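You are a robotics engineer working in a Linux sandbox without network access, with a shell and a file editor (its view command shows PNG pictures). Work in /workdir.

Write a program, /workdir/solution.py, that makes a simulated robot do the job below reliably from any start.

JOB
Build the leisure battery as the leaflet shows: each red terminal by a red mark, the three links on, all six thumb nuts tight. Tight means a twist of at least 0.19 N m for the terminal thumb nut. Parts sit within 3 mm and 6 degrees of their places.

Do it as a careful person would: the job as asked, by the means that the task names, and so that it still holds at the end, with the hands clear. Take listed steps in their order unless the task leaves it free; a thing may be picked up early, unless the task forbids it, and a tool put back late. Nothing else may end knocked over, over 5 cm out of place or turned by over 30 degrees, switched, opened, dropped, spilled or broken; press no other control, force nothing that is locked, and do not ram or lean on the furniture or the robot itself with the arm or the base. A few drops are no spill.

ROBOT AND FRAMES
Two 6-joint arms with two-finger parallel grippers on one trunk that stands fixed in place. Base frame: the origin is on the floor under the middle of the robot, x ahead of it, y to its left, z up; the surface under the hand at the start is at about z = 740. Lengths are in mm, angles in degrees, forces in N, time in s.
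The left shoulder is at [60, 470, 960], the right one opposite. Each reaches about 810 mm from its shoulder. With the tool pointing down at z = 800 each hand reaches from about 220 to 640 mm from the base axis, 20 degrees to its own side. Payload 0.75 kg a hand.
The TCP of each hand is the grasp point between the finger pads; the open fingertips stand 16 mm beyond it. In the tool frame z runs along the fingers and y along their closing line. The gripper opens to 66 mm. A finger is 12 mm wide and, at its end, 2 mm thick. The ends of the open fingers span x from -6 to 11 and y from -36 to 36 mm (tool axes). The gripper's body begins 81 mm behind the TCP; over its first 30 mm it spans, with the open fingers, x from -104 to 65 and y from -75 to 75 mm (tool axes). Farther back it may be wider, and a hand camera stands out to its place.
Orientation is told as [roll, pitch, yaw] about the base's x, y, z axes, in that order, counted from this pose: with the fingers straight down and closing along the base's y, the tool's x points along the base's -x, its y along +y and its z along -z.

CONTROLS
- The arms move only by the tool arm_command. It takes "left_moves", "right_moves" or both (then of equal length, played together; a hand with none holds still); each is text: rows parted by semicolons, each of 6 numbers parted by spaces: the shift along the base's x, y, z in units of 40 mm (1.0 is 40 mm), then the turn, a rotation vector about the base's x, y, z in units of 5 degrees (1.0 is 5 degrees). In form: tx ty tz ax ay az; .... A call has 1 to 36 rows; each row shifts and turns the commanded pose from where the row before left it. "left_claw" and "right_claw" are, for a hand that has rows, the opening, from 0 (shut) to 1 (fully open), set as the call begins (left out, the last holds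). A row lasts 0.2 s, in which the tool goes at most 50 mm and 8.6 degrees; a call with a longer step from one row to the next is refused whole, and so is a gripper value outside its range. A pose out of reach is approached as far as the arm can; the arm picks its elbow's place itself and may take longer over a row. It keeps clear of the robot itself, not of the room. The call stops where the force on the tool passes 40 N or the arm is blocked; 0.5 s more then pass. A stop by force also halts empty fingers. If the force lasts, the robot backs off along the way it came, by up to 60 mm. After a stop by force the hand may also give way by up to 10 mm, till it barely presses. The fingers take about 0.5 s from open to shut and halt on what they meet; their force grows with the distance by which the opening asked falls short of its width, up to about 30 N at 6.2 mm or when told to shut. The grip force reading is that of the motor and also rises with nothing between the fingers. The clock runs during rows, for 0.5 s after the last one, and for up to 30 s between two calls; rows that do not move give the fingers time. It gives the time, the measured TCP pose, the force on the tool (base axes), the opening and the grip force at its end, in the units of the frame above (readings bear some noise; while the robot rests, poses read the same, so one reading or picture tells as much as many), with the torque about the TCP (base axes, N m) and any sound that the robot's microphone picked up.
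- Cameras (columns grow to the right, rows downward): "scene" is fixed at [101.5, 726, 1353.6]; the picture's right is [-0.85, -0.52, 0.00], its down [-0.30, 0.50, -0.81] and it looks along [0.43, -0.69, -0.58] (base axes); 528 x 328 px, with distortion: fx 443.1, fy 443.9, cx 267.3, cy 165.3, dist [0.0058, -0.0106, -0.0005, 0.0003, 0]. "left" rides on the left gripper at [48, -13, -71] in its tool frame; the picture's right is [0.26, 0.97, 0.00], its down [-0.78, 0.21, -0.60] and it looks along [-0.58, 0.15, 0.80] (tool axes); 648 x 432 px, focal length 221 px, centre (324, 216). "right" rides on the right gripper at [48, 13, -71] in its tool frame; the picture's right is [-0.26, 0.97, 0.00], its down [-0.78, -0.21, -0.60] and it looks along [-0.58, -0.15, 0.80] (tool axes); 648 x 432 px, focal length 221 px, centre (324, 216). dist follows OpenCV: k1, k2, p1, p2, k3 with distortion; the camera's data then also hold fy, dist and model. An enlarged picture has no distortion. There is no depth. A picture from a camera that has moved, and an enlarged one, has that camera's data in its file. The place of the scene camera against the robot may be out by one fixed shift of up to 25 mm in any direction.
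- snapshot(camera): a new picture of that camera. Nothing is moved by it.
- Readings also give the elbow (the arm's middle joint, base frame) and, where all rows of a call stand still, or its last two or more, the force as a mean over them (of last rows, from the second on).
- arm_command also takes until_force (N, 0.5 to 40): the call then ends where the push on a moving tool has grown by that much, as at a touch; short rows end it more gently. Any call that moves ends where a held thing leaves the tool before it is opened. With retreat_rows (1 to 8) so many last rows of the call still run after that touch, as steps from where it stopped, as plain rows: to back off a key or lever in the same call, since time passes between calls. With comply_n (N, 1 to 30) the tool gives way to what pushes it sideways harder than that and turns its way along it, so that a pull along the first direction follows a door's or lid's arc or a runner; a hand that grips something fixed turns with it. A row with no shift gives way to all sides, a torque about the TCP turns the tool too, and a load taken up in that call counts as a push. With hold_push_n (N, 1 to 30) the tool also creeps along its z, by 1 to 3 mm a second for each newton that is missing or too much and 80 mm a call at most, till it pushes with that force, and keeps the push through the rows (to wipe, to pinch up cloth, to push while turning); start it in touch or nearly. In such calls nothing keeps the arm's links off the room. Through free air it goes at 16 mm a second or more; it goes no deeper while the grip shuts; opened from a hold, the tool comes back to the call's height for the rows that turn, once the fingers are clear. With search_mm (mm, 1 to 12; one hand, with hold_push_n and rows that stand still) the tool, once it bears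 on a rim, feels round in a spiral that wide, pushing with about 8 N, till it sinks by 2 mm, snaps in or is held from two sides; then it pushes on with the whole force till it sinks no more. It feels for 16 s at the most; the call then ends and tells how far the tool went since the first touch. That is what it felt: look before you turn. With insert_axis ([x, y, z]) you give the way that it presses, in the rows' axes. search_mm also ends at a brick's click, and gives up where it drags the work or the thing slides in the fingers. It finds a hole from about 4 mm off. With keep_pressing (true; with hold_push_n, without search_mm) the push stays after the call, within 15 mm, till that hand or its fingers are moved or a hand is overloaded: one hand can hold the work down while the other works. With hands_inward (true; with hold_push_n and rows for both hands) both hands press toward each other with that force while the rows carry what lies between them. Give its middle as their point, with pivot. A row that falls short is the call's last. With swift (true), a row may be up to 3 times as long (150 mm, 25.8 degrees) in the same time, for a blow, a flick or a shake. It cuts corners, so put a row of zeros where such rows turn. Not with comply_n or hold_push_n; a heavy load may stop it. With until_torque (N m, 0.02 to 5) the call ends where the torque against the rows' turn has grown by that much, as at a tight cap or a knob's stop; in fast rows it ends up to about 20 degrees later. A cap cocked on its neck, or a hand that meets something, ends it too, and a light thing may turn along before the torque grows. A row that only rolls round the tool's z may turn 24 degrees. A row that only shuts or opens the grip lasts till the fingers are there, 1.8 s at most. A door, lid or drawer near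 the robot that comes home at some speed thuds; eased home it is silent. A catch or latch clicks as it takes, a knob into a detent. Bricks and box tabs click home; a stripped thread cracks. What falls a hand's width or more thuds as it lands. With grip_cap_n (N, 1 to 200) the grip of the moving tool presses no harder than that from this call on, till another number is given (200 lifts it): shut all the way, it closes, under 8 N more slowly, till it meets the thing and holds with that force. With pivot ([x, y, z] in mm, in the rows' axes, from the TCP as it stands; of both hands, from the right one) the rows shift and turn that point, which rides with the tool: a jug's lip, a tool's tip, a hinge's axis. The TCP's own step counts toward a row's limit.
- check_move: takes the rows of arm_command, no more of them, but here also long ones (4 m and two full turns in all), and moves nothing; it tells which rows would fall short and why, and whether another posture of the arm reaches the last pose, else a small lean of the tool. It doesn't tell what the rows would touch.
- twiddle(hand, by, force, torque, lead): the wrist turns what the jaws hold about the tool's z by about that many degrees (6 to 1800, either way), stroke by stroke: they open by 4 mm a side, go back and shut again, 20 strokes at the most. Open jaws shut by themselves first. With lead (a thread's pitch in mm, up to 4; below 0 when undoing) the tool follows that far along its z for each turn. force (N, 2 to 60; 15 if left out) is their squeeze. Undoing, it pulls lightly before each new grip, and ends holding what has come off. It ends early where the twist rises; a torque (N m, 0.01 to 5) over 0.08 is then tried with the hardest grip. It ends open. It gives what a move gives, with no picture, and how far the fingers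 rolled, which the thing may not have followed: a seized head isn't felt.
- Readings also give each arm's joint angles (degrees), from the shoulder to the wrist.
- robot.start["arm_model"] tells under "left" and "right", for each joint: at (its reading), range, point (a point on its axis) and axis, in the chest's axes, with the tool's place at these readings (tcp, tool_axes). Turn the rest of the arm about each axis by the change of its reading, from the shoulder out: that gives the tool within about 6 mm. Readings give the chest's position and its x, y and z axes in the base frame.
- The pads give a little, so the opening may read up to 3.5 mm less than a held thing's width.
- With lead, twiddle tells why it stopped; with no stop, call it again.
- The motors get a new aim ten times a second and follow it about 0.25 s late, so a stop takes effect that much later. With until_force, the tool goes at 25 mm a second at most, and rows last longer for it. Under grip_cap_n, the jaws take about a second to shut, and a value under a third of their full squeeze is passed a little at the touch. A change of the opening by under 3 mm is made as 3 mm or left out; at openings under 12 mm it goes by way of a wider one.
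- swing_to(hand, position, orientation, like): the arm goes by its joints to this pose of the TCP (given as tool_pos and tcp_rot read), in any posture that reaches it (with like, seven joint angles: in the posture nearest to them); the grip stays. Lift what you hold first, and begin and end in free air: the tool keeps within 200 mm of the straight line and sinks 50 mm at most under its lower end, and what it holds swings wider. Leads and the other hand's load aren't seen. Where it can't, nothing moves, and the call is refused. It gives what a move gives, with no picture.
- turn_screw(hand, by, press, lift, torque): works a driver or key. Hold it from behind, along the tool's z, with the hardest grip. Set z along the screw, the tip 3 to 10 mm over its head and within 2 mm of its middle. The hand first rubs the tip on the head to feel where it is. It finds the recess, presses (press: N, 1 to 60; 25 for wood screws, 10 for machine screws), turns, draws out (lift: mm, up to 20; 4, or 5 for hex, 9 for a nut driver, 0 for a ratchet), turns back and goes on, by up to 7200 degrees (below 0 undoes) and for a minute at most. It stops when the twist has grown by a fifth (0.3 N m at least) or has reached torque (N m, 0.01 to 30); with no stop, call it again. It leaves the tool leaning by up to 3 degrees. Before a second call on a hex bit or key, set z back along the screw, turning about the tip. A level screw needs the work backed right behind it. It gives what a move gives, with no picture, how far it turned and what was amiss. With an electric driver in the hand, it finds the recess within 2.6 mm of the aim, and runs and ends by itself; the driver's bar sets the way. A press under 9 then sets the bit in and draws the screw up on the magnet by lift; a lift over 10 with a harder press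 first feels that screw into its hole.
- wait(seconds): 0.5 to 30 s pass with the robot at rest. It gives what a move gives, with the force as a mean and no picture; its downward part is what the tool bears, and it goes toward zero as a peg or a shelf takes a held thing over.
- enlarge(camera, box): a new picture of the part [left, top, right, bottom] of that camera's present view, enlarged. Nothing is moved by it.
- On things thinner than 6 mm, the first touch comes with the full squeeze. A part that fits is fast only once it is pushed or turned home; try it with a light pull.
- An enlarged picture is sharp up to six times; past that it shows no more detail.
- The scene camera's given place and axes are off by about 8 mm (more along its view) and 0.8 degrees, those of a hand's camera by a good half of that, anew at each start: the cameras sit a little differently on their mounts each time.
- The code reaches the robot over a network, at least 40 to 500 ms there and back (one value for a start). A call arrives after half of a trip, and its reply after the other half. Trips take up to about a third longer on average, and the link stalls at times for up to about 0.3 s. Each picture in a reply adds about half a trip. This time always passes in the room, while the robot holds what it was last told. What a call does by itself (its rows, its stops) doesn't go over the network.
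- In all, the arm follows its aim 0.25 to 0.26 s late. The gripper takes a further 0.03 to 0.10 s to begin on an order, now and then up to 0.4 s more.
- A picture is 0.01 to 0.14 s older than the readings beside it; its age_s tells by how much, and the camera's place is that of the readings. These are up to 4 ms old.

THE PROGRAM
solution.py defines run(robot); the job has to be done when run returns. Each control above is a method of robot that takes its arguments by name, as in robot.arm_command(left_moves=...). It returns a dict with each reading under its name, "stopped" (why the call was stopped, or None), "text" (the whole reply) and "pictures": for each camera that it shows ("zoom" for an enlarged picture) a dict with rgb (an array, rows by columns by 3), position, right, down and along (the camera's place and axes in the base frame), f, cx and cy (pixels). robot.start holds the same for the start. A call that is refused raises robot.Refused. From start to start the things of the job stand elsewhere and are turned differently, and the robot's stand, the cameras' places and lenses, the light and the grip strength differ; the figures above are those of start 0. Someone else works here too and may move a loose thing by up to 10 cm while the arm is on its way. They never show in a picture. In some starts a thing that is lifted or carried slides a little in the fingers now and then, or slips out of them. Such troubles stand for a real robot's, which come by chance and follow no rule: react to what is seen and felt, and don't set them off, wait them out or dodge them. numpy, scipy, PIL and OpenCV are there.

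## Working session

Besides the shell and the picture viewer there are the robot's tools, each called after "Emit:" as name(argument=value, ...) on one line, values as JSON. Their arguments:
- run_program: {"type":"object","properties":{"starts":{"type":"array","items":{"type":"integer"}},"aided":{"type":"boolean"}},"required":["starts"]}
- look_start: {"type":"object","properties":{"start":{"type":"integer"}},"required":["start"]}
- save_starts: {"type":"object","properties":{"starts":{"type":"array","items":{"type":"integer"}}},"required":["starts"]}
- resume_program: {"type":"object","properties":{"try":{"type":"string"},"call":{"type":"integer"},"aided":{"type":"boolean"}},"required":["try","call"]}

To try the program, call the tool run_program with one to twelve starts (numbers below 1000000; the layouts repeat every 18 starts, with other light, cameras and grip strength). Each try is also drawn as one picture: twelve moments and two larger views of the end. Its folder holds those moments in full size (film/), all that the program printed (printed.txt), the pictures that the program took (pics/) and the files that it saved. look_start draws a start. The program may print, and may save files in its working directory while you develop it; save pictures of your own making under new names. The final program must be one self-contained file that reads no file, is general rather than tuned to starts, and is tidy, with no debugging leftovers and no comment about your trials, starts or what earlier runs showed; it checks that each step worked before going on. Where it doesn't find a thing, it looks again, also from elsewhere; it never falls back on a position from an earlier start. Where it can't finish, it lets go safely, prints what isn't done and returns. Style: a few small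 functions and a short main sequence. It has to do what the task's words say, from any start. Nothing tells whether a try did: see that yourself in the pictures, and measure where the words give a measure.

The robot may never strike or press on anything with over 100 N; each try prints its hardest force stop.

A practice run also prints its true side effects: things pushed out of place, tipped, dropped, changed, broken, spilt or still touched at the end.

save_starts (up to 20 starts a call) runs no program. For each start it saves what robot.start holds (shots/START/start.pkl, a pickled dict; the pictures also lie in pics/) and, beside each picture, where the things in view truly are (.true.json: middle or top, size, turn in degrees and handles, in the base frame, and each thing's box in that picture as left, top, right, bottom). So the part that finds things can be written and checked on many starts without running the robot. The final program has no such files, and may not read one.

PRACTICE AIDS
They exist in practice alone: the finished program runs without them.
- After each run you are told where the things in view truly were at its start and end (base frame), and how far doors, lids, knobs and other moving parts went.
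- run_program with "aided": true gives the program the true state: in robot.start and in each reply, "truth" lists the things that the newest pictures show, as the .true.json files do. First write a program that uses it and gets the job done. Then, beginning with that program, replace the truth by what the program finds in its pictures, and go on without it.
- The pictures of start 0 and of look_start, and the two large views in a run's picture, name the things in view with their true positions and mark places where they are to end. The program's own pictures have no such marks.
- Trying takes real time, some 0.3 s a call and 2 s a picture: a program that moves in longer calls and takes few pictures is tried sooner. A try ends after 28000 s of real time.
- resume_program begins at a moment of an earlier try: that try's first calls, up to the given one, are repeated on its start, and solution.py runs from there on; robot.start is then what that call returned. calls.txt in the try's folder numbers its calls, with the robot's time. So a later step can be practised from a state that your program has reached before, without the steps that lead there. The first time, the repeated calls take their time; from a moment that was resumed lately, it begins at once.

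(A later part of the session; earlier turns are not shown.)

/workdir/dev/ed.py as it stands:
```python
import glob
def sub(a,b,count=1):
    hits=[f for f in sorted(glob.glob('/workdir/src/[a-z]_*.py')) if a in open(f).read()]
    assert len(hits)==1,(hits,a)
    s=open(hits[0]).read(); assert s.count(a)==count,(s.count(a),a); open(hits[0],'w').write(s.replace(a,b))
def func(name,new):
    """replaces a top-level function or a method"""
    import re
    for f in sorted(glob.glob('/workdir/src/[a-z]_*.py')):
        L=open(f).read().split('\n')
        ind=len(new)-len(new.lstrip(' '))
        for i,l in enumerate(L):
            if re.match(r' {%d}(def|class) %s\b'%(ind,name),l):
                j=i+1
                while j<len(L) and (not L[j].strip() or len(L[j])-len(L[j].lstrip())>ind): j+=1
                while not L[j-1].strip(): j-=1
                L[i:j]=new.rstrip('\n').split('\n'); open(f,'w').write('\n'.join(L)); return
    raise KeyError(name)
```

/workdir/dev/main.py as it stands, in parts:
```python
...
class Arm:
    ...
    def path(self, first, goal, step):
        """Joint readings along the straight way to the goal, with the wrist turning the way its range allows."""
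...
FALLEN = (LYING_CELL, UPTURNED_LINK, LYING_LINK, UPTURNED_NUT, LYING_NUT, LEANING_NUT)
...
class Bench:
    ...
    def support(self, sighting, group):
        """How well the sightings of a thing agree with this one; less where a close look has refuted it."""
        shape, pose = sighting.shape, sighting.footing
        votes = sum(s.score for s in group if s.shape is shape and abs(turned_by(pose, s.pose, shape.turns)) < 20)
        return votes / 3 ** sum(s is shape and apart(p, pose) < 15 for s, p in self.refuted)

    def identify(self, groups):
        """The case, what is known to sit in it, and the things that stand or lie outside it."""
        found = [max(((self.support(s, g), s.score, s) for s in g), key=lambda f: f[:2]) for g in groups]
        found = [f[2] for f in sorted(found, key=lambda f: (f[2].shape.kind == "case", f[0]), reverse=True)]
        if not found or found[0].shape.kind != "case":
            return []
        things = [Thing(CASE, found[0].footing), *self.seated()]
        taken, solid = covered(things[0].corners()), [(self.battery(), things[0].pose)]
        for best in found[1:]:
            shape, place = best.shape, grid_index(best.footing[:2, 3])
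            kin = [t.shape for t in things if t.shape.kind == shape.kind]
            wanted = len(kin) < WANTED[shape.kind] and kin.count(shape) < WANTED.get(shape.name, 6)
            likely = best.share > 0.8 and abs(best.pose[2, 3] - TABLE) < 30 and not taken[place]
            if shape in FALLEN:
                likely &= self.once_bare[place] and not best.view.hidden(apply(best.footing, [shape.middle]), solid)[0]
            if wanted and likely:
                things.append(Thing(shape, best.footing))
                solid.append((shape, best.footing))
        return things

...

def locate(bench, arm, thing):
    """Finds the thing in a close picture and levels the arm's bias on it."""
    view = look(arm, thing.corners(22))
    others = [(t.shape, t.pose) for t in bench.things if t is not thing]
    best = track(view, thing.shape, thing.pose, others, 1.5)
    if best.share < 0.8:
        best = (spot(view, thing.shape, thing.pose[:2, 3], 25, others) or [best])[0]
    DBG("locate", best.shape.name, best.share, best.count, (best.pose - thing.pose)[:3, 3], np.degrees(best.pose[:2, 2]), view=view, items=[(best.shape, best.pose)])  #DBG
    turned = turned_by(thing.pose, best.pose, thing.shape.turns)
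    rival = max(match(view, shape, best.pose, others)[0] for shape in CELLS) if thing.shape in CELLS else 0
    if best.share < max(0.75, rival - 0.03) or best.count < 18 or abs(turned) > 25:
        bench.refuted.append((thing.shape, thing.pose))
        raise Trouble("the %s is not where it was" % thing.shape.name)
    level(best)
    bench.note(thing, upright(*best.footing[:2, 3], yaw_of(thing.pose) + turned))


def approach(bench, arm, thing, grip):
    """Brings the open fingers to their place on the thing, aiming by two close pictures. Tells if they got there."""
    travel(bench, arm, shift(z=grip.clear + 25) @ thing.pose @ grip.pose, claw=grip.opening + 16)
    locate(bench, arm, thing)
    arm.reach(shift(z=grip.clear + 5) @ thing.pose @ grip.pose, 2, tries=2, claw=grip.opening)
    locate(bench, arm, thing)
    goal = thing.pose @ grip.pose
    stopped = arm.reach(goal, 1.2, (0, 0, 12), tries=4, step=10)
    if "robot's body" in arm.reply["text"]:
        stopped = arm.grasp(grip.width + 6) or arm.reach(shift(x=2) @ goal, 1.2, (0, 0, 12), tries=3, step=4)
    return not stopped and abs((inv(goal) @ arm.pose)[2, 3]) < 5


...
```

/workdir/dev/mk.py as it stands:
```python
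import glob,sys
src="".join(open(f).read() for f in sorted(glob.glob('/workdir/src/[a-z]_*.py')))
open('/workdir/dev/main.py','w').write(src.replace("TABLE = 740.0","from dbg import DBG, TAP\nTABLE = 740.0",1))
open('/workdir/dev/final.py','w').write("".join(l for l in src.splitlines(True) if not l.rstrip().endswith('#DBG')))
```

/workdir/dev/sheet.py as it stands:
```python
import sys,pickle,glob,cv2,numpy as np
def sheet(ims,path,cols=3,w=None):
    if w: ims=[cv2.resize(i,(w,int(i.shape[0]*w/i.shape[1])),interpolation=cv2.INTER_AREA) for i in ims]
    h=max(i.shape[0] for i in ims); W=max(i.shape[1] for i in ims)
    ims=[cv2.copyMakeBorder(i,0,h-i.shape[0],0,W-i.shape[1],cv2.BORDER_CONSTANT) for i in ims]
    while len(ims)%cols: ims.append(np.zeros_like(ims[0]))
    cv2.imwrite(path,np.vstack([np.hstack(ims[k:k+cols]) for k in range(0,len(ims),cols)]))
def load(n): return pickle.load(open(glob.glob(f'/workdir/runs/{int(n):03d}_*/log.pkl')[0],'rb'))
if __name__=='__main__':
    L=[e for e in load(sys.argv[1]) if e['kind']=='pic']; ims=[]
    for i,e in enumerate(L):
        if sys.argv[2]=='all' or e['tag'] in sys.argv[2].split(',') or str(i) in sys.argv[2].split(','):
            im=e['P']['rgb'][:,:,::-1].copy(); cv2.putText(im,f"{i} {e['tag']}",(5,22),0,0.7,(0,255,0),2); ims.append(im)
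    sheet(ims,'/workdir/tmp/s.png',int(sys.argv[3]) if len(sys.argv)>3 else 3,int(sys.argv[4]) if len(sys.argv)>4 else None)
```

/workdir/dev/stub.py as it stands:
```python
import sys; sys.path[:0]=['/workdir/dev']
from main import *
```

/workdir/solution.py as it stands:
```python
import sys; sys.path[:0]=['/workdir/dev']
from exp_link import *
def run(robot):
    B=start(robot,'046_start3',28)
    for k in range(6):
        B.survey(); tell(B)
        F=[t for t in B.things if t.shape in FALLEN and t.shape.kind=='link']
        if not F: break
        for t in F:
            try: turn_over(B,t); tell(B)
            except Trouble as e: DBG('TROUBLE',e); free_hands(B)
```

View /workdir/tmp/s.png

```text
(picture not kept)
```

```bash
cd /workdir; ls -la --time-style=full-iso runs/047_start3/ov | awk '{print $7,$9}' | sed -n '4p;$p'; ls runs/047_start3/ov | grep state; python3 dev/tfall.py 47_3 runs/047_start3/ov/0131_state.pkl 137 205 link,case
```

```text
23:36:18.960028417 0029_map.jpg
23:52:05.778504457 0204_state.pkl
0029_state.pkl
0096_state.pkl
0131_state.pkl
0204_state.pkl
case 6.9s; link 8.4s; upturned link 6.7s; lying link 13.7s; 40
[452.5 177.4] -104 case 0.98/251 | case 0.97/201 | case 1.00/156 | case 0.93/203 | case 0.95/150 | case 0.96/128
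[356.7  18.1] 82 link 0.99/72 | link 0.93/58 | link 0.92/59 | link 0.88/72 | link 0.89/63 | link 0.89/61
[ 572.7 -110.1] 160 lying link 1.00/66 | lying link 0.99/65 | lying link 0.96/67 | lying link 0.92/65 | lying link 0.89/66 | link 0.76/71
[412.4 -41.9] 70 link 0.90/72 | link 0.90/69 | link 0.89/71 | link 0.87/71 | link 0.82/71 | link 0.78/68
[('lying link', [573.0, -110.0])]
```

```bash
cd /workdir; cat > /tmp/e4.py <<'E'
import sys; sys.path[:0]=['/workdir/dev']
from ed import *
sub("def locate(bench, arm, thing):","def locate(bench, arm, thing, least=0.75):")
sub("best.share < max(0.75, rival - 0.03)","best.share < max(least, rival - 0.03)")
sub("""claw=grip.opening)
    locate(bench, arm, thing)
""","""claw=grip.opening)
    locate(bench, arm, thing, least=0.45 if thing.shape in FALLEN else 0.7)
""")
sub("""        found = [max(((self.support(s, g), s.score, s) for s in g), key=lambda f: f[:2]) for g in groups]
""","""        found = [max(((self.support(s, g) * (s.share > 0.8), s.score, s) for s in g), key=lambda f: f[:2]) for g in groups]
""")
E
python3 /tmp/e4.py; python3 dev/mk.py; cp dev/stub.py solution.py
```

```text
(no output)
```

Emit:
run_program(starts=[124,125,126,127,128,129,130,131,132,133,134,135], aided=true)

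```text
start 124: the program ran to its end; ended at 1882 s after 1092 calls; force stops 1, the hardest at 54 N; side effects: none; picture: runs/048_start124/film.png
truly, at the start (base frame, mm): cell case middle [410.0, -32.0, 764.0], turned -90.0 degrees; minus end cell middle [258.0, 13.0, 791.0], turned 4.0 degrees; link cell middle [488.0, 200.0, 789.0], turned -170.0 degrees; link cell middle [254.0, 287.0, 789.0], turned -120.0 degrees; plus end cell middle [381.0, 255.0, 791.0], turned 72.0 degrees; copper cell link middle [299.0, -130.0, 746.0], turned -101.0 degrees; copper cell link middle [407.0, -201.0, 746.0], turned 84.0 degrees; copper cell link middle [465.0, -222.0, 746.0], turned 78.0 degrees; terminal thumb nut middle [442.0, -382.0, 751.0], turned -105.0 degrees; terminal thumb nut middle [356.0, -285.0, 751.0], turned 19.0 degrees; terminal thumb nut middle [331.0, -226.0, 751.0], turned 160.0 degrees; terminal thumb nut middle [415.0, -279.0, 751.0], turned -52.0 degrees; terminal thumb nut middle [609.0, -315.0, 751.0], turned 149.0 degrees; terminal thumb nut middle [490.0, -304.0, 751.0], turned -136.0 degrees; large burner lid middle [330.0, -490.0, 747.0], turned -90.0 degrees; pan support middle [465.0, -540.0, 764.0], turned -95.0 degrees
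truly, at the end (base frame, mm): cell case middle [244.0, 61.0, 764.0], turned -89.0 degrees; minus end cell middle [243.0, 147.0, 798.0], turned -89.0 degrees; link cell middle [244.0, 56.0, 796.0], turned -89.0 degrees; link cell middle [243.0, 101.0, 796.0], turned 91.0 degrees; plus end cell middle [245.0, 11.0, 798.0], turned 91.0 degrees; copper cell link middle [272.0, 124.0, 837.0], turned -89.0 degrees; copper cell link middle [215.0, 78.0, 837.0], turned 91.0 degrees; copper cell link middle [273.0, 34.0, 837.0], turned -88.0 degrees; terminal thumb nut middle [272.0, 56.0, 845.0], turned -30.0 degrees; terminal thumb nut middle [271.0, 102.0, 845.0], turned 142.0 degrees; terminal thumb nut middle [271.0, 148.0, 845.0], turned 177.0 degrees; terminal thumb nut middle [215.0, 101.0, 845.0], turned -55.0 degrees; terminal thumb nut middle [273.0, 11.0, 845.0], turned -129.0 degrees; terminal thumb nut middle [216.0, 56.0, 845.0], turned -52.0 degrees; large burner lid middle [330.0, -490.0, 747.0], turned -90.0 degrees; small burner crown middle [316.0, -577.0, 750.0], turned -130.0 degrees
Looking again: the plus cell slipped out of the fingers
Looking again: the link slipped out of the fingers
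Looking again: the link is not where it was
Looking again: the fingers missed the link
The battery is built.

start 125: the program ran to its end; ended at 1570 s after 927 calls; force stops 7, the hardest at 49 N; side effects: none; picture: runs/048_start125/film.png
truly, at the start (base frame, mm): cell case middle [345.0, 160.0, 764.0], turned -176.0 degrees; minus end cell middle [390.0, 469.0, 791.0], turned -139.0 degrees; link cell middle [488.0, 302.0, 789.0], turned -37.0 degrees; link cell middle [325.0, 293.0, 789.0], turned 150.0 degrees; plus end cell middle [522.0, 464.0, 791.0], turned 0.0 degrees; copper cell link middle [232.0, 20.0, 746.0], turned 78.0 degrees; copper cell link middle [316.0, 51.0, 746.0], turned 167.0 degrees; copper cell link middle [450.0, 38.0, 746.0], turned -75.0 degrees; terminal thumb nut middle [223.0, -65.0, 751.0], turned -41.0 degrees; terminal thumb nut middle [348.0, -122.0, 751.0], turned -161.0 degrees; terminal thumb nut middle [422.0, -191.0, 751.0], turned -57.0 degrees; terminal thumb nut middle [328.0, -54.0, 751.0], turned -96.0 degrees; terminal thumb nut middle [511.0, -124.0, 751.0], turned -163.0 degrees; terminal thumb nut middle [413.0, -38.0, 751.0], turned -167.0 degrees; battery leaflet middle [652.0, 108.0, 873.0], turned -90.0 degrees; large burner lid middle [330.0, -340.0, 747.0], turned -90.0 degrees
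truly, at the end (base frame, mm): cell case middle [341.0, 163.0, 764.0], turned -177.0 degrees; minus end cell middle [428.0, 168.0, 798.0], turned -178.0 degrees; link cell middle [336.0, 163.0, 796.0], turned -177.0 degrees; link cell middle [382.0, 165.0, 796.0], turned 2.0 degrees; plus end cell middle [291.0, 161.0, 798.0], turned 3.0 degrees; copper cell link middle [359.0, 191.0, 837.0], turned -178.0 degrees; copper cell link middle [314.0, 133.0, 837.0], turned -178.0 degrees; copper cell link middle [407.0, 137.0, 837.0], turned 4.0 degrees; terminal thumb nut middle [429.0, 140.0, 845.0], turned -116.0 degrees; terminal thumb nut middle [335.0, 191.0, 845.0], turned 5.0 degrees; terminal thumb nut middle [292.0, 133.0, 845.0], turned 101.0 degrees; terminal thumb nut middle [383.0, 137.0, 845.0], turned 70.0 degrees; terminal thumb nut middle [337.0, 135.0, 845.0], turned -6.0 degrees; terminal thumb nut middle [381.0, 193.0, 845.0], turned 0.0 degrees; small burner crown middle [316.0, -427.0, 750.0], turned -130.0 degrees; large burner lid middle [330.0, -340.0, 747.0], turned -90.0 degrees
Looking again: the fingers missed the nut
The battery is built.

start 126: the program ran to its end; ended at 2294 s after 1208 calls; force stops 1, the hardest at 42 N; side effects: none; picture: runs/048_start126/film.png
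truly, at the start (base frame, mm): cell case middle [424.0, 105.0, 764.0], turned 2.0 degrees; minus end cell middle [633.0, 314.0, 791.0], turned -92.0 degrees; link cell middle [510.0, 229.0, 789.0], turned -100.0 degrees; link cell middle [360.0, 268.0, 789.0], turned 104.0 degrees; plus end cell middle [425.0, 356.0, 791.0], turned 103.0 degrees; copper cell link middle [296.0, -15.0, 746.0], turned 151.0 degrees; copper cell link middle [490.0, -12.0, 746.0], turned 165.0 degrees; copper cell link middle [441.0, -87.0, 746.0], turned -35.0 degrees; terminal thumb nut middle [332.0, -243.0, 751.0], turned 55.0 degrees; terminal thumb nut middle [311.0, -185.0, 751.0], turned -89.0 degrees; terminal thumb nut middle [408.0, -305.0, 751.0], turned -25.0 degrees; terminal thumb nut middle [522.0, -170.0, 751.0], turned -161.0 degrees; terminal thumb nut middle [586.0, -253.0, 751.0], turned 169.0 degrees; terminal thumb nut middle [411.0, -252.0, 751.0], turned 124.0 degrees; battery leaflet middle [737.0, 53.0, 873.0], turned -94.0 degrees
truly, at the end (base frame, mm): cell case middle [387.0, 124.0, 764.0], turned 4.0 degrees; minus end cell middle [301.0, 119.0, 798.0], turned 4.0 degrees; link cell middle [347.0, 122.0, 796.0], turned -176.0 degrees; link cell middle [392.0, 125.0, 796.0], turned 3.0 degrees; plus end cell middle [437.0, 128.0, 798.0], turned -176.0 degrees; copper cell link middle [323.0, 148.0, 837.0], turned -179.0 degrees; copper cell link middle [372.0, 95.0, 837.0], turned -179.0 degrees; copper cell link middle [414.0, 154.0, 837.0], turned 3.0 degrees; terminal thumb nut middle [436.0, 156.0, 845.0], turned -110.0 degrees; terminal thumb nut middle [299.0, 147.0, 845.0], turned -54.0 degrees; terminal thumb nut middle [394.0, 97.0,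 845.0], turned 152.0 degrees; terminal thumb nut middle [345.0, 150.0, 845.0], turned 5.0 degrees; terminal thumb nut middle [390.0, 153.0, 845.0], turned -24.0 degrees; terminal thumb nut middle [349.0, 94.0, 845.0], turned -75.0 degrees; large burner lid middle [380.0, -440.0, 747.0], turned -90.0 degrees; small burner crown middle [366.0, -526.0, 750.0], turned -130.0 degrees
Looking again: the nut slipped out of the fingers
Looking again: the nut does not sit right
The battery is built.

start 127: the program ran to its end; ended at 1459 s after 872 calls; force stops 0; side effects: none; picture: runs/048_start127/film.png
truly, at the start (base frame, mm): cell case middle [483.0, 200.0, 764.0], turned 71.0 degrees; minus end cell middle [338.0, 416.0, 791.0], turned -29.0 degrees; link cell middle [338.0, 251.0, 789.0], turned -25.0 degrees; link cell middle [431.0, 7.0, 789.0], turned -148.0 degrees; plus end cell middle [546.0, 444.0, 791.0], turned -83.0 degrees; copper cell link middle [337.0, 41.0, 746.0], turned -146.0 degrees; copper cell link middle [392.0, -104.0, 746.0], turned -72.0 degrees; copper cell link middle [549.0, -47.0, 746.0], turned 139.0 degrees; terminal thumb nut middle [406.0, -292.0, 751.0], turned -116.0 degrees; terminal thumb nut middle [319.0, -234.0, 751.0], turned -77.0 degrees; terminal thumb nut middle [590.0, -132.0, 751.0], turned -158.0 degrees; terminal thumb nut middle [414.0, -180.0, 751.0], turned -72.0 degrees; terminal thumb nut middle [488.0, -275.0, 751.0], turned 150.0 degrees; terminal thumb nut middle [616.0, -179.0, 751.0], turned -77.0 degrees; large burner lid middle [380.0, -390.0, 747.0], turned -90.0 degrees; pan support middle [515.0, -440.0, 764.0], turned -95.0 degrees
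truly, at the end (base frame, mm): cell case middle [453.0, 220.0, 764.0], turned 71.0 degrees; minus end cell middle [424.0, 139.0, 798.0], turned 71.0 degrees; link cell middle [454.0, 226.0, 796.0], turned 71.0 degrees; link cell middle [440.0, 182.0, 796.0], turned -109.0 degrees; plus end cell middle [470.0, 268.0, 798.0], turned -109.0 degrees; copper cell link middle [473.0, 195.0, 837.0], turned -111.0 degrees; copper cell link middle [436.0, 255.0, 837.0], turned 70.0 degrees; terminal thumb nut middle [480.0, 217.0, 845.0], turned 70.0 degrees; terminal thumb nut middle [466.0, 173.0, 845.0], turned 18.0 degrees; terminal thumb nut middle [398.0, 148.0, 845.0], turned 104.0 degrees; terminal thumb nut middle [443.0, 277.0, 845.0], turned -25.0 degrees; terminal thumb nut middle [428.0, 235.0, 845.0], turned 108.0 degrees; small burner crown middle [366.0, -477.0, 750.0], turned -130.0 degrees; large burner lid middle [380.0, -390.0, 747.0], turned -90.0 degrees; pan support middle [515.0, -440.0, 764.0], turned -95.0 degrees
The battery is built.

start 128: the program ran to its end; ended at 1609 s after 916 calls; force stops 1, the hardest at 40 N; side effects: none; picture: runs/048_start128/film.png
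truly, at the start (base frame, mm): cell case middle [426.0, -2.0, 764.0], turned -90.0 degrees; minus end cell middle [509.0, 176.0, 791.0], turned -32.0 degrees; link cell middle [273.0, 38.0, 789.0], turned 143.0 degrees; link cell middle [288.0, 178.0, 789.0], turned 163.0 degrees; plus end cell middle [483.0, 302.0, 791.0], turned 156.0 degrees; copper cell link middle [306.0, -222.0, 746.0], turned -138.0 degrees; copper cell link middle [444.0, -203.0, 746.0], turned 150.0 degrees; copper cell link middle [519.0, -192.0, 746.0], turned 56.0 degrees; terminal thumb nut middle [271.0, -391.0, 751.0], turned 85.0 degrees; terminal thumb nut middle [373.0, -287.0, 751.0], turned -157.0 degrees; terminal thumb nut middle [437.0, -424.0, 751.0], turned -141.0 degrees; terminal thumb nut middle [440.0, -325.0, 751.0], turned -158.0 degrees; terminal thumb nut middle [494.0, -338.0, 751.0], turned 117.0 degrees; terminal thumb nut middle [610.0, -171.0, 751.0], turned -25.0 degrees; pan support middle [465.0, -540.0, 764.0], turned -95.0 degrees; large burner lid middle [330.0, -490.0, 747.0], turned -90.0 degrees
truly, at the end (base frame, mm): cell case middle [436.0, 212.0, 764.0], turned -98.0 degrees; minus end cell middle [448.0, 297.0, 798.0], turned -98.0 degrees; link cell middle [442.0, 252.0, 796.0], turned 82.0 degrees; link cell middle [436.0, 207.0, 796.0], turned -98.0 degrees; plus end cell middle [429.0, 162.0, 798.0], turned 82.0 degrees; copper cell link middle [473.0, 270.0, 837.0], turned 83.0 degrees; copper cell link middle [412.0, 233.0, 837.0], turned 84.0 degrees; copper cell link middle [460.0, 181.0, 837.0], turned -97.0 degrees; terminal thumb nut middle [408.0, 211.0, 845.0], turned -86.0 degrees; terminal thumb nut middle [456.0, 158.0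, 845.0], turned -99.0 degrees; terminal thumb nut middle [414.0, 256.0, 845.0], turned 12.0 degrees; terminal thumb nut middle [464.0, 203.0, 845.0], turned -72.0 degrees; terminal thumb nut middle [469.0, 248.0, 845.0], turned 149.0 degrees; large burner lid middle [330.0, -490.0, 747.0], turned -90.0 degrees; small burner crown middle [316.0, -577.0, 750.0], turned -130.0 degrees; pan support middle [465.0, -540.0, 764.0], turned -95.0 degrees
The battery is built.

start 129: the program ran to its end; ended at 1701 s after 882 calls; force stops 0; side effects: none; picture: runs/048_start129/film.png
truly, at the start (base frame, mm): cell case middle [446.0, 179.0, 764.0], turned -104.0 degrees; minus end cell middle [266.0, 216.0, 791.0], turned 9.0 degrees; link cell middle [394.0, 456.0, 789.0], turned -115.0 degrees; link cell middle [240.0, 325.0, 789.0], turned -180.0 degrees; plus end cell middle [479.0, 351.0, 791.0], turned -85.0 degrees; copper cell link middle [317.0, 8.0, 746.0], turned -6.0 degrees; copper cell link middle [388.0, -45.0, 746.0], turned -92.0 degrees; copper cell link middle [495.0, 8.0, 746.0], turned 162.0 degrees; terminal thumb nut middle [272.0, -111.0, 751.0], turned 47.0 degrees; terminal thumb nut middle [293.0, -40.0, 751.0], turned 46.0 degrees; terminal thumb nut middle [386.0, -194.0, 751.0], turned 77.0 degrees; terminal thumb nut middle [431.0, -91.0, 751.0], turned 22.0 degrees; terminal thumb nut middle [506.0, -111.0, 751.0], turned -11.0 degrees; terminal thumb nut middle [563.0, 4.0, 751.0], turned -59.0 degrees; battery leaflet middle [663.0, 281.0, 873.0], turned -94.0 degrees; large burner lid middle [330.0, -290.0, 747.0], turned -90.0 degrees
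truly, at the end (base frame, mm): cell case middle [430.0, 178.0, 764.0], turned -112.0 degrees; minus end cell middle [462.0, 259.0, 798.0], turned -112.0 degrees; link cell middle [428.0, 174.0, 796.0], turned -112.0 degrees; link cell middle [445.0, 216.0, 796.0], turned 68.0 degrees; plus end cell middle [411.0, 131.0, 798.0], turned 68.0 degrees; copper cell link middle [480.0, 226.0, 837.0], turned -111.0 degrees; copper cell link middle [412.0, 205.0, 837.0], turned -112.0 degrees; copper cell link middle [446.0, 142.0, 837.0], turned 71.0 degrees; terminal thumb nut middle [471.0, 206.0, 845.0], turned -140.0 degrees; terminal thumb nut middle [488.0, 248.0, 845.0], turned -132.0 degrees; terminal thumb nut middle [454.0, 163.0, 845.0], turned -113.0 degrees; terminal thumb nut middle [419.0, 227.0, 845.0], turned -174.0 degrees; terminal thumb nut middle [437.0, 120.0, 845.0], turned -36.0 degrees; terminal thumb nut middle [402.0, 184.0, 845.0], turned 110.0 degrees; small burner crown middle [316.0, -377.0, 750.0], turned -130.0 degrees; large burner lid middle [330.0, -290.0, 747.0], turned -90.0 degrees
Looking again: the nut slipped out of the fingers
The battery is built.

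start 130: the program ran to its end; ended at 1313 s after 837 calls; force stops 1, the hardest at 40 N; side effects: none; picture: runs/048_start130/film.png
truly, at the start (base frame, mm): cell case middle [429.0, 86.0, 764.0], turned -110.0 degrees; minus end cell middle [350.0, 428.0, 791.0], turned -45.0 degrees; link cell middle [258.0, 37.0, 789.0], turned 114.0 degrees; link cell middle [308.0, 295.0, 789.0], turned 160.0 degrees; plus end cell middle [511.0, 351.0, 791.0], turned 67.0 degrees; copper cell link middle [253.0, -87.0, 746.0], turned -165.0 degrees; copper cell link middle [406.0, -136.0, 746.0], turned -74.0 degrees; copper cell link middle [469.0, -113.0, 746.0], turned -106.0 degrees; terminal thumb nut middle [263.0, -326.0, 751.0], turned 103.0 degrees; terminal thumb nut middle [342.0, -78.0, 751.0], turned 75.0 degrees; terminal thumb nut middle [432.0, -273.0, 751.0], turned -113.0 degrees; terminal thumb nut middle [388.0, -210.0, 751.0], turned -66.0 degrees; terminal thumb nut middle [351.0, -270.0, 751.0], turned -120.0 degrees; terminal thumb nut middle [524.0, -137.0, 751.0], turned 23.0 degrees; large burner lid middle [330.0, -390.0, 747.0], turned -90.0 degrees; battery leaflet middle [686.0, -13.0, 873.0], turned -95.0 degrees
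truly, at the end (base frame, mm): cell case middle [455.0, 207.0, 764.0], turned -114.0 degrees; minus end cell middle [490.0, 286.0, 798.0], turned -114.0 degrees; link cell middle [472.0, 245.0, 796.0], turned 66.0 degrees; link cell middle [453.0, 202.0, 796.0], turned -114.0 degrees; plus end cell middle [434.0, 161.0, 798.0], turned 66.0 degrees; copper cell link middle [507.0, 254.0, 837.0], turned -111.0 degrees; copper cell link middle [437.0, 235.0, 837.0], turned -112.0 degrees; copper cell link middle [469.0, 170.0, 837.0], turned -113.0 degrees; terminal thumb nut middle [478.0, 191.0, 845.0], turned -47.0 degrees; terminal thumb nut middle [516.0, 275.0, 845.0], turned -95.0 degrees; terminal thumb nut middle [460.0, 150.0, 845.0], turned 55.0 degrees; terminal thumb nut middle [497.0, 233.0, 845.0], turned 107.0 degrees; terminal thumb nut middle [427.0, 214.0, 845.0], turned -63.0 degrees; terminal thumb nut middle [446.0, 256.0, 845.0], turned -153.0 degrees; large burner lid middle [330.0, -390.0, 747.0], turned -90.0 degrees; small burner crown middle [316.0, -477.0, 750.0], turned -130.0 degrees
The battery is built.

start 131: the program ran to its end; ended at 1588 s after 1014 calls; force stops 0; side effects: none; picture: runs/048_start131/film.png
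truly, at the start (base frame, mm): cell case middle [500.0, 233.0, 764.0], turned -78.0 degrees; minus end cell middle [430.0, 565.0, 791.0], turned -95.0 degrees; link cell middle [342.0, 462.0, 789.0], turned -118.0 degrees; link cell middle [341.0, 284.0, 789.0], turned -36.0 degrees; plus end cell middle [603.0, 540.0, 791.0], turned -11.0 degrees; copper cell link middle [349.0, 178.0, 746.0], turned -52.0 degrees; copper cell link middle [479.0, 47.0, 746.0], turned -95.0 degrees; copper cell link middle [545.0, 8.0, 746.0], turned -105.0 degrees; terminal thumb nut middle [267.0, -125.0, 751.0], turned -123.0 degrees; terminal thumb nut middle [333.0, -85.0, 751.0], turned -7.0 degrees; terminal thumb nut middle [363.0, 5.0, 751.0], turned -109.0 degrees; terminal thumb nut middle [415.0, -13.0, 751.0], turned -55.0 degrees; terminal thumb nut middle [525.0, -141.0, 751.0], turned 28.0 degrees; terminal thumb nut middle [488.0, -23.0, 751.0], turned 12.0 degrees; large burner lid middle [380.0, -240.0, 747.0], turned -90.0 degrees; small burner crown middle [366.0, -327.0, 750.0], turned -130.0 degrees
truly, at the end (base frame, mm): cell case middle [478.0, 255.0, 764.0], turned -80.0 degrees; minus end cell middle [463.0, 340.0, 798.0], turned -80.0 degrees; link cell middle [479.0, 250.0, 796.0], turned -80.0 degrees; link cell middle [471.0, 295.0, 796.0], turned 100.0 degrees; plus end cell middle [486.0, 205.0, 798.0], turned 100.0 degrees; copper cell link middle [495.0, 321.0, 837.0], turned -78.0 degrees; copper cell link middle [448.0, 267.0, 837.0], turned -77.0 degrees; copper cell link middle [511.0, 232.0, 837.0], turned -79.0 degrees; terminal thumb nut middle [452.0, 245.0, 845.0], turned -56.0 degrees; terminal thumb nut middle [443.0, 290.0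, 845.0], turned 176.0 degrees; terminal thumb nut middle [490.0, 345.0, 845.0], turned 87.0 degrees; terminal thumb nut middle [498.0, 300.0, 845.0], turned 143.0 degrees; terminal thumb nut middle [514.0, 210.0, 845.0], turned -148.0 degrees; terminal thumb nut middle [507.0, 255.0, 845.0], turned -161.0 degrees; small burner crown middle [366.0, -327.0, 750.0], turned -130.0 degrees; large burner lid middle [380.0, -240.0, 747.0], turned -90.0 degrees
Looking again: the link is not where it was
The battery is built.

start 132: the program ran to its end; ended at 1489 s after 884 calls; force stops 0; side effects: none; picture: runs/048_start132/film.png
truly, at the start (base frame, mm): cell case middle [343.0, 98.0, 764.0], turned 168.0 degrees; minus end cell middle [229.0, 356.0, 791.0], turned 16.0 degrees; link cell middle [225.0, -29.0, 789.0], turned -101.0 degrees; link cell middle [350.0, 260.0, 789.0], turned 14.0 degrees; plus end cell middle [381.0, 376.0, 791.0], turned 154.0 degrees; copper cell link middle [293.0, -137.0, 746.0], turned -39.0 degrees; copper cell link middle [491.0, -142.0, 746.0], turned -101.0 degrees; copper cell link middle [350.0, -29.0, 746.0], turned 175.0 degrees; terminal thumb nut middle [246.0, -312.0, 751.0], turned 123.0 degrees; terminal thumb nut middle [324.0, -242.0, 751.0], turned 11.0 degrees; terminal thumb nut middle [299.0, -328.0, 751.0], turned 126.0 degrees; terminal thumb nut middle [421.0, -240.0, 751.0], turned -53.0 degrees; terminal thumb nut middle [386.0, -304.0, 751.0], turned -17.0 degrees; terminal thumb nut middle [526.0, -273.0, 751.0], turned 126.0 degrees; pan support middle [415.0, -490.0, 764.0], turned -95.0 degrees; large burner lid middle [280.0, -440.0, 747.0], turned -90.0 degrees
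truly, at the end (base frame, mm): cell case middle [322.0, 136.0, 764.0], turned 169.0 degrees; minus end cell middle [407.0, 119.0, 798.0], turned 169.0 degrees; link cell middle [362.0, 128.0, 796.0], turned -11.0 degrees; link cell middle [316.0, 137.0, 796.0], turned 169.0 degrees; plus end cell middle [272.0, 146.0, 798.0], turned -12.0 degrees; copper cell link middle [346.0, 161.0, 837.0], turned 170.0 degrees; copper cell link middle [289.0, 114.0, 837.0], turned -11.0 degrees; copper cell link middle [379.0, 96.0, 837.0], turned -9.0 degrees; terminal thumb nut middle [367.0, 155.0, 845.0], turned 173.0 degrees; terminal thumb nut middle [401.0, 92.0, 845.0], turned 53.0 degrees; terminal thumb nut middle [322.0, 165.0, 845.0], turned -47.0 degrees; terminal thumb nut middle [356.0, 101.0, 845.0], turned 113.0 degrees; terminal thumb nut middle [311.0, 110.0, 845.0], turned 137.0 degrees; terminal thumb nut middle [266.0, 119.0, 845.0], turned -81.0 degrees; large burner lid middle [280.0, -440.0, 747.0], turned -90.0 degrees; pan support middle [415.0, -490.0, 764.0], turned -95.0 degrees
Looking again: the link is not where it was
The battery is built.

start 133: the program ran to its end; ended at 1690 s after 923 calls; force stops 1, the hardest at 40 N; side effects: none; picture: runs/048_start133/film.png
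truly, at the start (base frame, mm): cell case middle [491.0, 62.0, 764.0], turned 99.0 degrees; minus end cell middle [390.0, 352.0, 791.0], turned -22.0 degrees; link cell middle [297.0, 10.0, 789.0], turned -162.0 degrees; link cell middle [286.0, 247.0, 789.0], turned -146.0 degrees; plus end cell middle [534.0, 344.0, 791.0], turned 166.0 degrees; copper cell link middle [368.0, -152.0, 746.0], turned 86.0 degrees; copper cell link middle [421.0, -116.0, 746.0], turned 100.0 degrees; copper cell link middle [528.0, -148.0, 746.0], turned -87.0 degrees; terminal thumb nut middle [419.0, -291.0, 751.0], turned 128.0 degrees; terminal thumb nut middle [317.0, -185.0, 751.0], turned -33.0 degrees; terminal thumb nut middle [453.0, -353.0, 751.0], turned 43.0 degrees; terminal thumb nut middle [470.0, -233.0, 751.0], turned 162.0 degrees; terminal thumb nut middle [596.0, -241.0, 751.0], turned -106.0 degrees; terminal thumb nut middle [520.0, -218.0, 751.0], turned -63.0 degrees; battery leaflet middle [713.0, 131.0, 873.0], turned -82.0 degrees; large burner lid middle [380.0, -440.0, 747.0], turned -90.0 degrees
truly, at the end (base frame, mm): cell case middle [403.0, 241.0, 764.0], turned 100.0 degrees; minus end cell middle [419.0, 156.0, 798.0], turned 100.0 degrees; link cell middle [411.0, 201.0, 796.0], turned -80.0 degrees; link cell middle [402.0, 247.0, 796.0], turned 100.0 degrees; plus end cell middle [394.0, 292.0, 798.0], turned -81.0 degrees; copper cell link middle [434.0, 229.0, 837.0], turned 99.0 degrees; copper cell link middle [388.0, 174.0, 837.0], turned 100.0 degrees; copper cell link middle [371.0, 265.0, 837.0], turned -81.0 degrees; terminal thumb nut middle [429.0, 252.0, 845.0], turned -46.0 degrees; terminal thumb nut middle [392.0, 151.0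, 845.0], turned 18.0 degrees; terminal thumb nut middle [366.0, 287.0, 845.0], turned -135.0 degrees; terminal thumb nut middle [383.0, 196.0, 845.0], turned -23.0 degrees; terminal thumb nut middle [374.0, 242.0, 845.0], turned 78.0 degrees; terminal thumb nut middle [438.0, 206.0, 845.0], turned 119.0 degrees; large burner lid middle [380.0, -440.0, 747.0], turned -90.0 degrees; small burner crown middle [366.0, -527.0, 750.0], turned -130.0 degrees
Looking again: the nut is not where it was
The battery is built.

start 134: the program ran to its end; ended at 1715 s after 878 calls; force stops 0; side effects: none; picture: runs/048_start134/film.png
truly, at the start (base frame, mm): cell case middle [421.0, 32.0, 764.0], turned -78.0 degrees; minus end cell middle [293.0, 351.0, 791.0], turned -154.0 degrees; link cell middle [524.0, 222.0, 789.0], turned -175.0 degrees; link cell middle [255.0, -53.0, 789.0], turned 86.0 degrees; plus end cell middle [508.0, 327.0, 791.0], turned -98.0 degrees; copper cell link middle [278.0, -149.0, 746.0], turned 53.0 degrees; copper cell link middle [378.0, -179.0, 746.0], turned -153.0 degrees; copper cell link middle [491.0, -159.0, 746.0], turned 123.0 degrees; terminal thumb nut middle [312.0, -306.0, 751.0], turned -153.0 degrees; terminal thumb nut middle [246.0, -231.0, 751.0], turned -101.0 degrees; terminal thumb nut middle [462.0, -323.0, 751.0], turned -149.0 degrees; terminal thumb nut middle [386.0, -279.0, 751.0], turned -154.0 degrees; terminal thumb nut middle [660.0, -235.0, 751.0], turned -159.0 degrees; terminal thumb nut middle [579.0, -225.0, 751.0], turned -85.0 degrees; large burner lid middle [330.0, -440.0, 747.0], turned -90.0 degrees; pan support middle [465.0, -490.0, 764.0], turned -95.0 degrees
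truly, at the end (base frame, mm): cell case middle [383.0, 180.0, 764.0], turned -82.0 degrees; minus end cell middle [371.0, 266.0, 798.0], turned -82.0 degrees; link cell middle [383.0, 176.0, 796.0], turned -82.0 degrees; link cell middle [377.0, 220.0, 796.0], turned 98.0 degrees; plus end cell middle [389.0, 130.0, 798.0], turned 98.0 degrees; copper cell link middle [403.0, 246.0, 837.0], turned -82.0 degrees; copper cell link middle [354.0, 193.0, 837.0], turned 99.0 degrees; copper cell link middle [413.0, 156.0, 837.0], turned 99.0 degrees; terminal thumb nut middle [405.0, 224.0, 845.0], turned 173.0 degrees; terminal thumb nut middle [399.0, 270.0, 845.0], turned -135.0 degrees; terminal thumb nut middle [411.0, 179.0, 845.0], turned 24.0 degrees; terminal thumb nut middle [349.0, 216.0, 845.0], turned 21.0 degrees; terminal thumb nut middle [417.0, 134.0, 845.0], turned 7.0 degrees; terminal thumb nut middle [356.0, 172.0, 845.0], turned 81.0 degrees; large burner lid middle [330.0, -440.0, 747.0], turned -90.0 degrees; small burner crown middle [316.0, -526.0, 750.0], turned -130.0 degrees
The battery is built.

start 135: the program ran to its end; ended at 1639 s after 1037 calls; force stops 2, the hardest at 40 N; side effects: none; picture: runs/048_start135/film.png
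truly, at the start (base frame, mm): cell case middle [506.0, 64.0, 764.0], turned -79.0 degrees; minus end cell middle [312.0, 266.0, 791.0], turned -62.0 degrees; link cell middle [528.0, 318.0, 789.0], turned 43.0 degrees; link cell middle [358.0, 161.0, 789.0], turned -5.0 degrees; plus end cell middle [410.0, 394.0, 791.0], turned 14.0 degrees; copper cell link middle [381.0, -211.0, 746.0], turned 145.0 degrees; copper cell link middle [464.0, -137.0, 746.0], turned -80.0 degrees; copper cell link middle [569.0, -142.0, 746.0], turned -66.0 degrees; terminal thumb nut middle [360.0, -362.0, 751.0], turned 105.0 degrees; terminal thumb nut middle [303.0, -229.0, 751.0], turned -18.0 degrees; terminal thumb nut middle [442.0, -358.0, 751.0], turned -67.0 degrees; terminal thumb nut middle [373.0, -103.0, 751.0], turned 28.0 degrees; terminal thumb nut middle [621.0, -319.0, 751.0], turned -6.0 degrees; terminal thumb nut middle [589.0, -213.0, 751.0], turned 35.0 degrees; large burner lid middle [380.0, -440.0, 747.0], turned -90.0 degrees; pan support middle [515.0, -490.0, 764.0], turned -95.0 degrees
truly, at the end (base frame, mm): cell case middle [436.0, 232.0, 764.0], turned -93.0 degrees; minus end cell middle [440.0, 318.0, 798.0], turned -93.0 degrees; link cell middle [435.0, 227.0, 796.0], turned -93.0 degrees; link cell middle [437.0, 273.0, 796.0], turned 86.0 degrees; plus end cell middle [432.0, 181.0, 798.0], turned 87.0 degrees; copper cell link middle [408.0, 250.0, 837.0], turned 88.0 degrees; copper cell link middle [467.0, 293.0, 837.0], turned -92.0 degrees; copper cell link middle [462.0, 202.0, 837.0], turned -92.0 degrees; terminal thumb nut middle [460.0, 180.0, 845.0], turned -22.0 degrees; terminal thumb nut middle [465.0, 271.0, 845.0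], turned 44.0 degrees; terminal thumb nut middle [407.0, 229.0, 845.0], turned 94.0 degrees; terminal thumb nut middle [468.0, 317.0, 845.0], turned -147.0 degrees; terminal thumb nut middle [463.0, 225.0, 845.0], turned 154.0 degrees; terminal thumb nut middle [409.0, 274.0, 845.0], turned -149.0 degrees; large burner lid middle [380.0, -440.0, 747.0], turned -90.0 degrees; small burner crown middle [366.0, -527.0, 750.0], turned -130.0 degrees
Looking again: the nut slipped out of the fingers
Looking again: the nut slipped out of the fingers
The battery is built.
```

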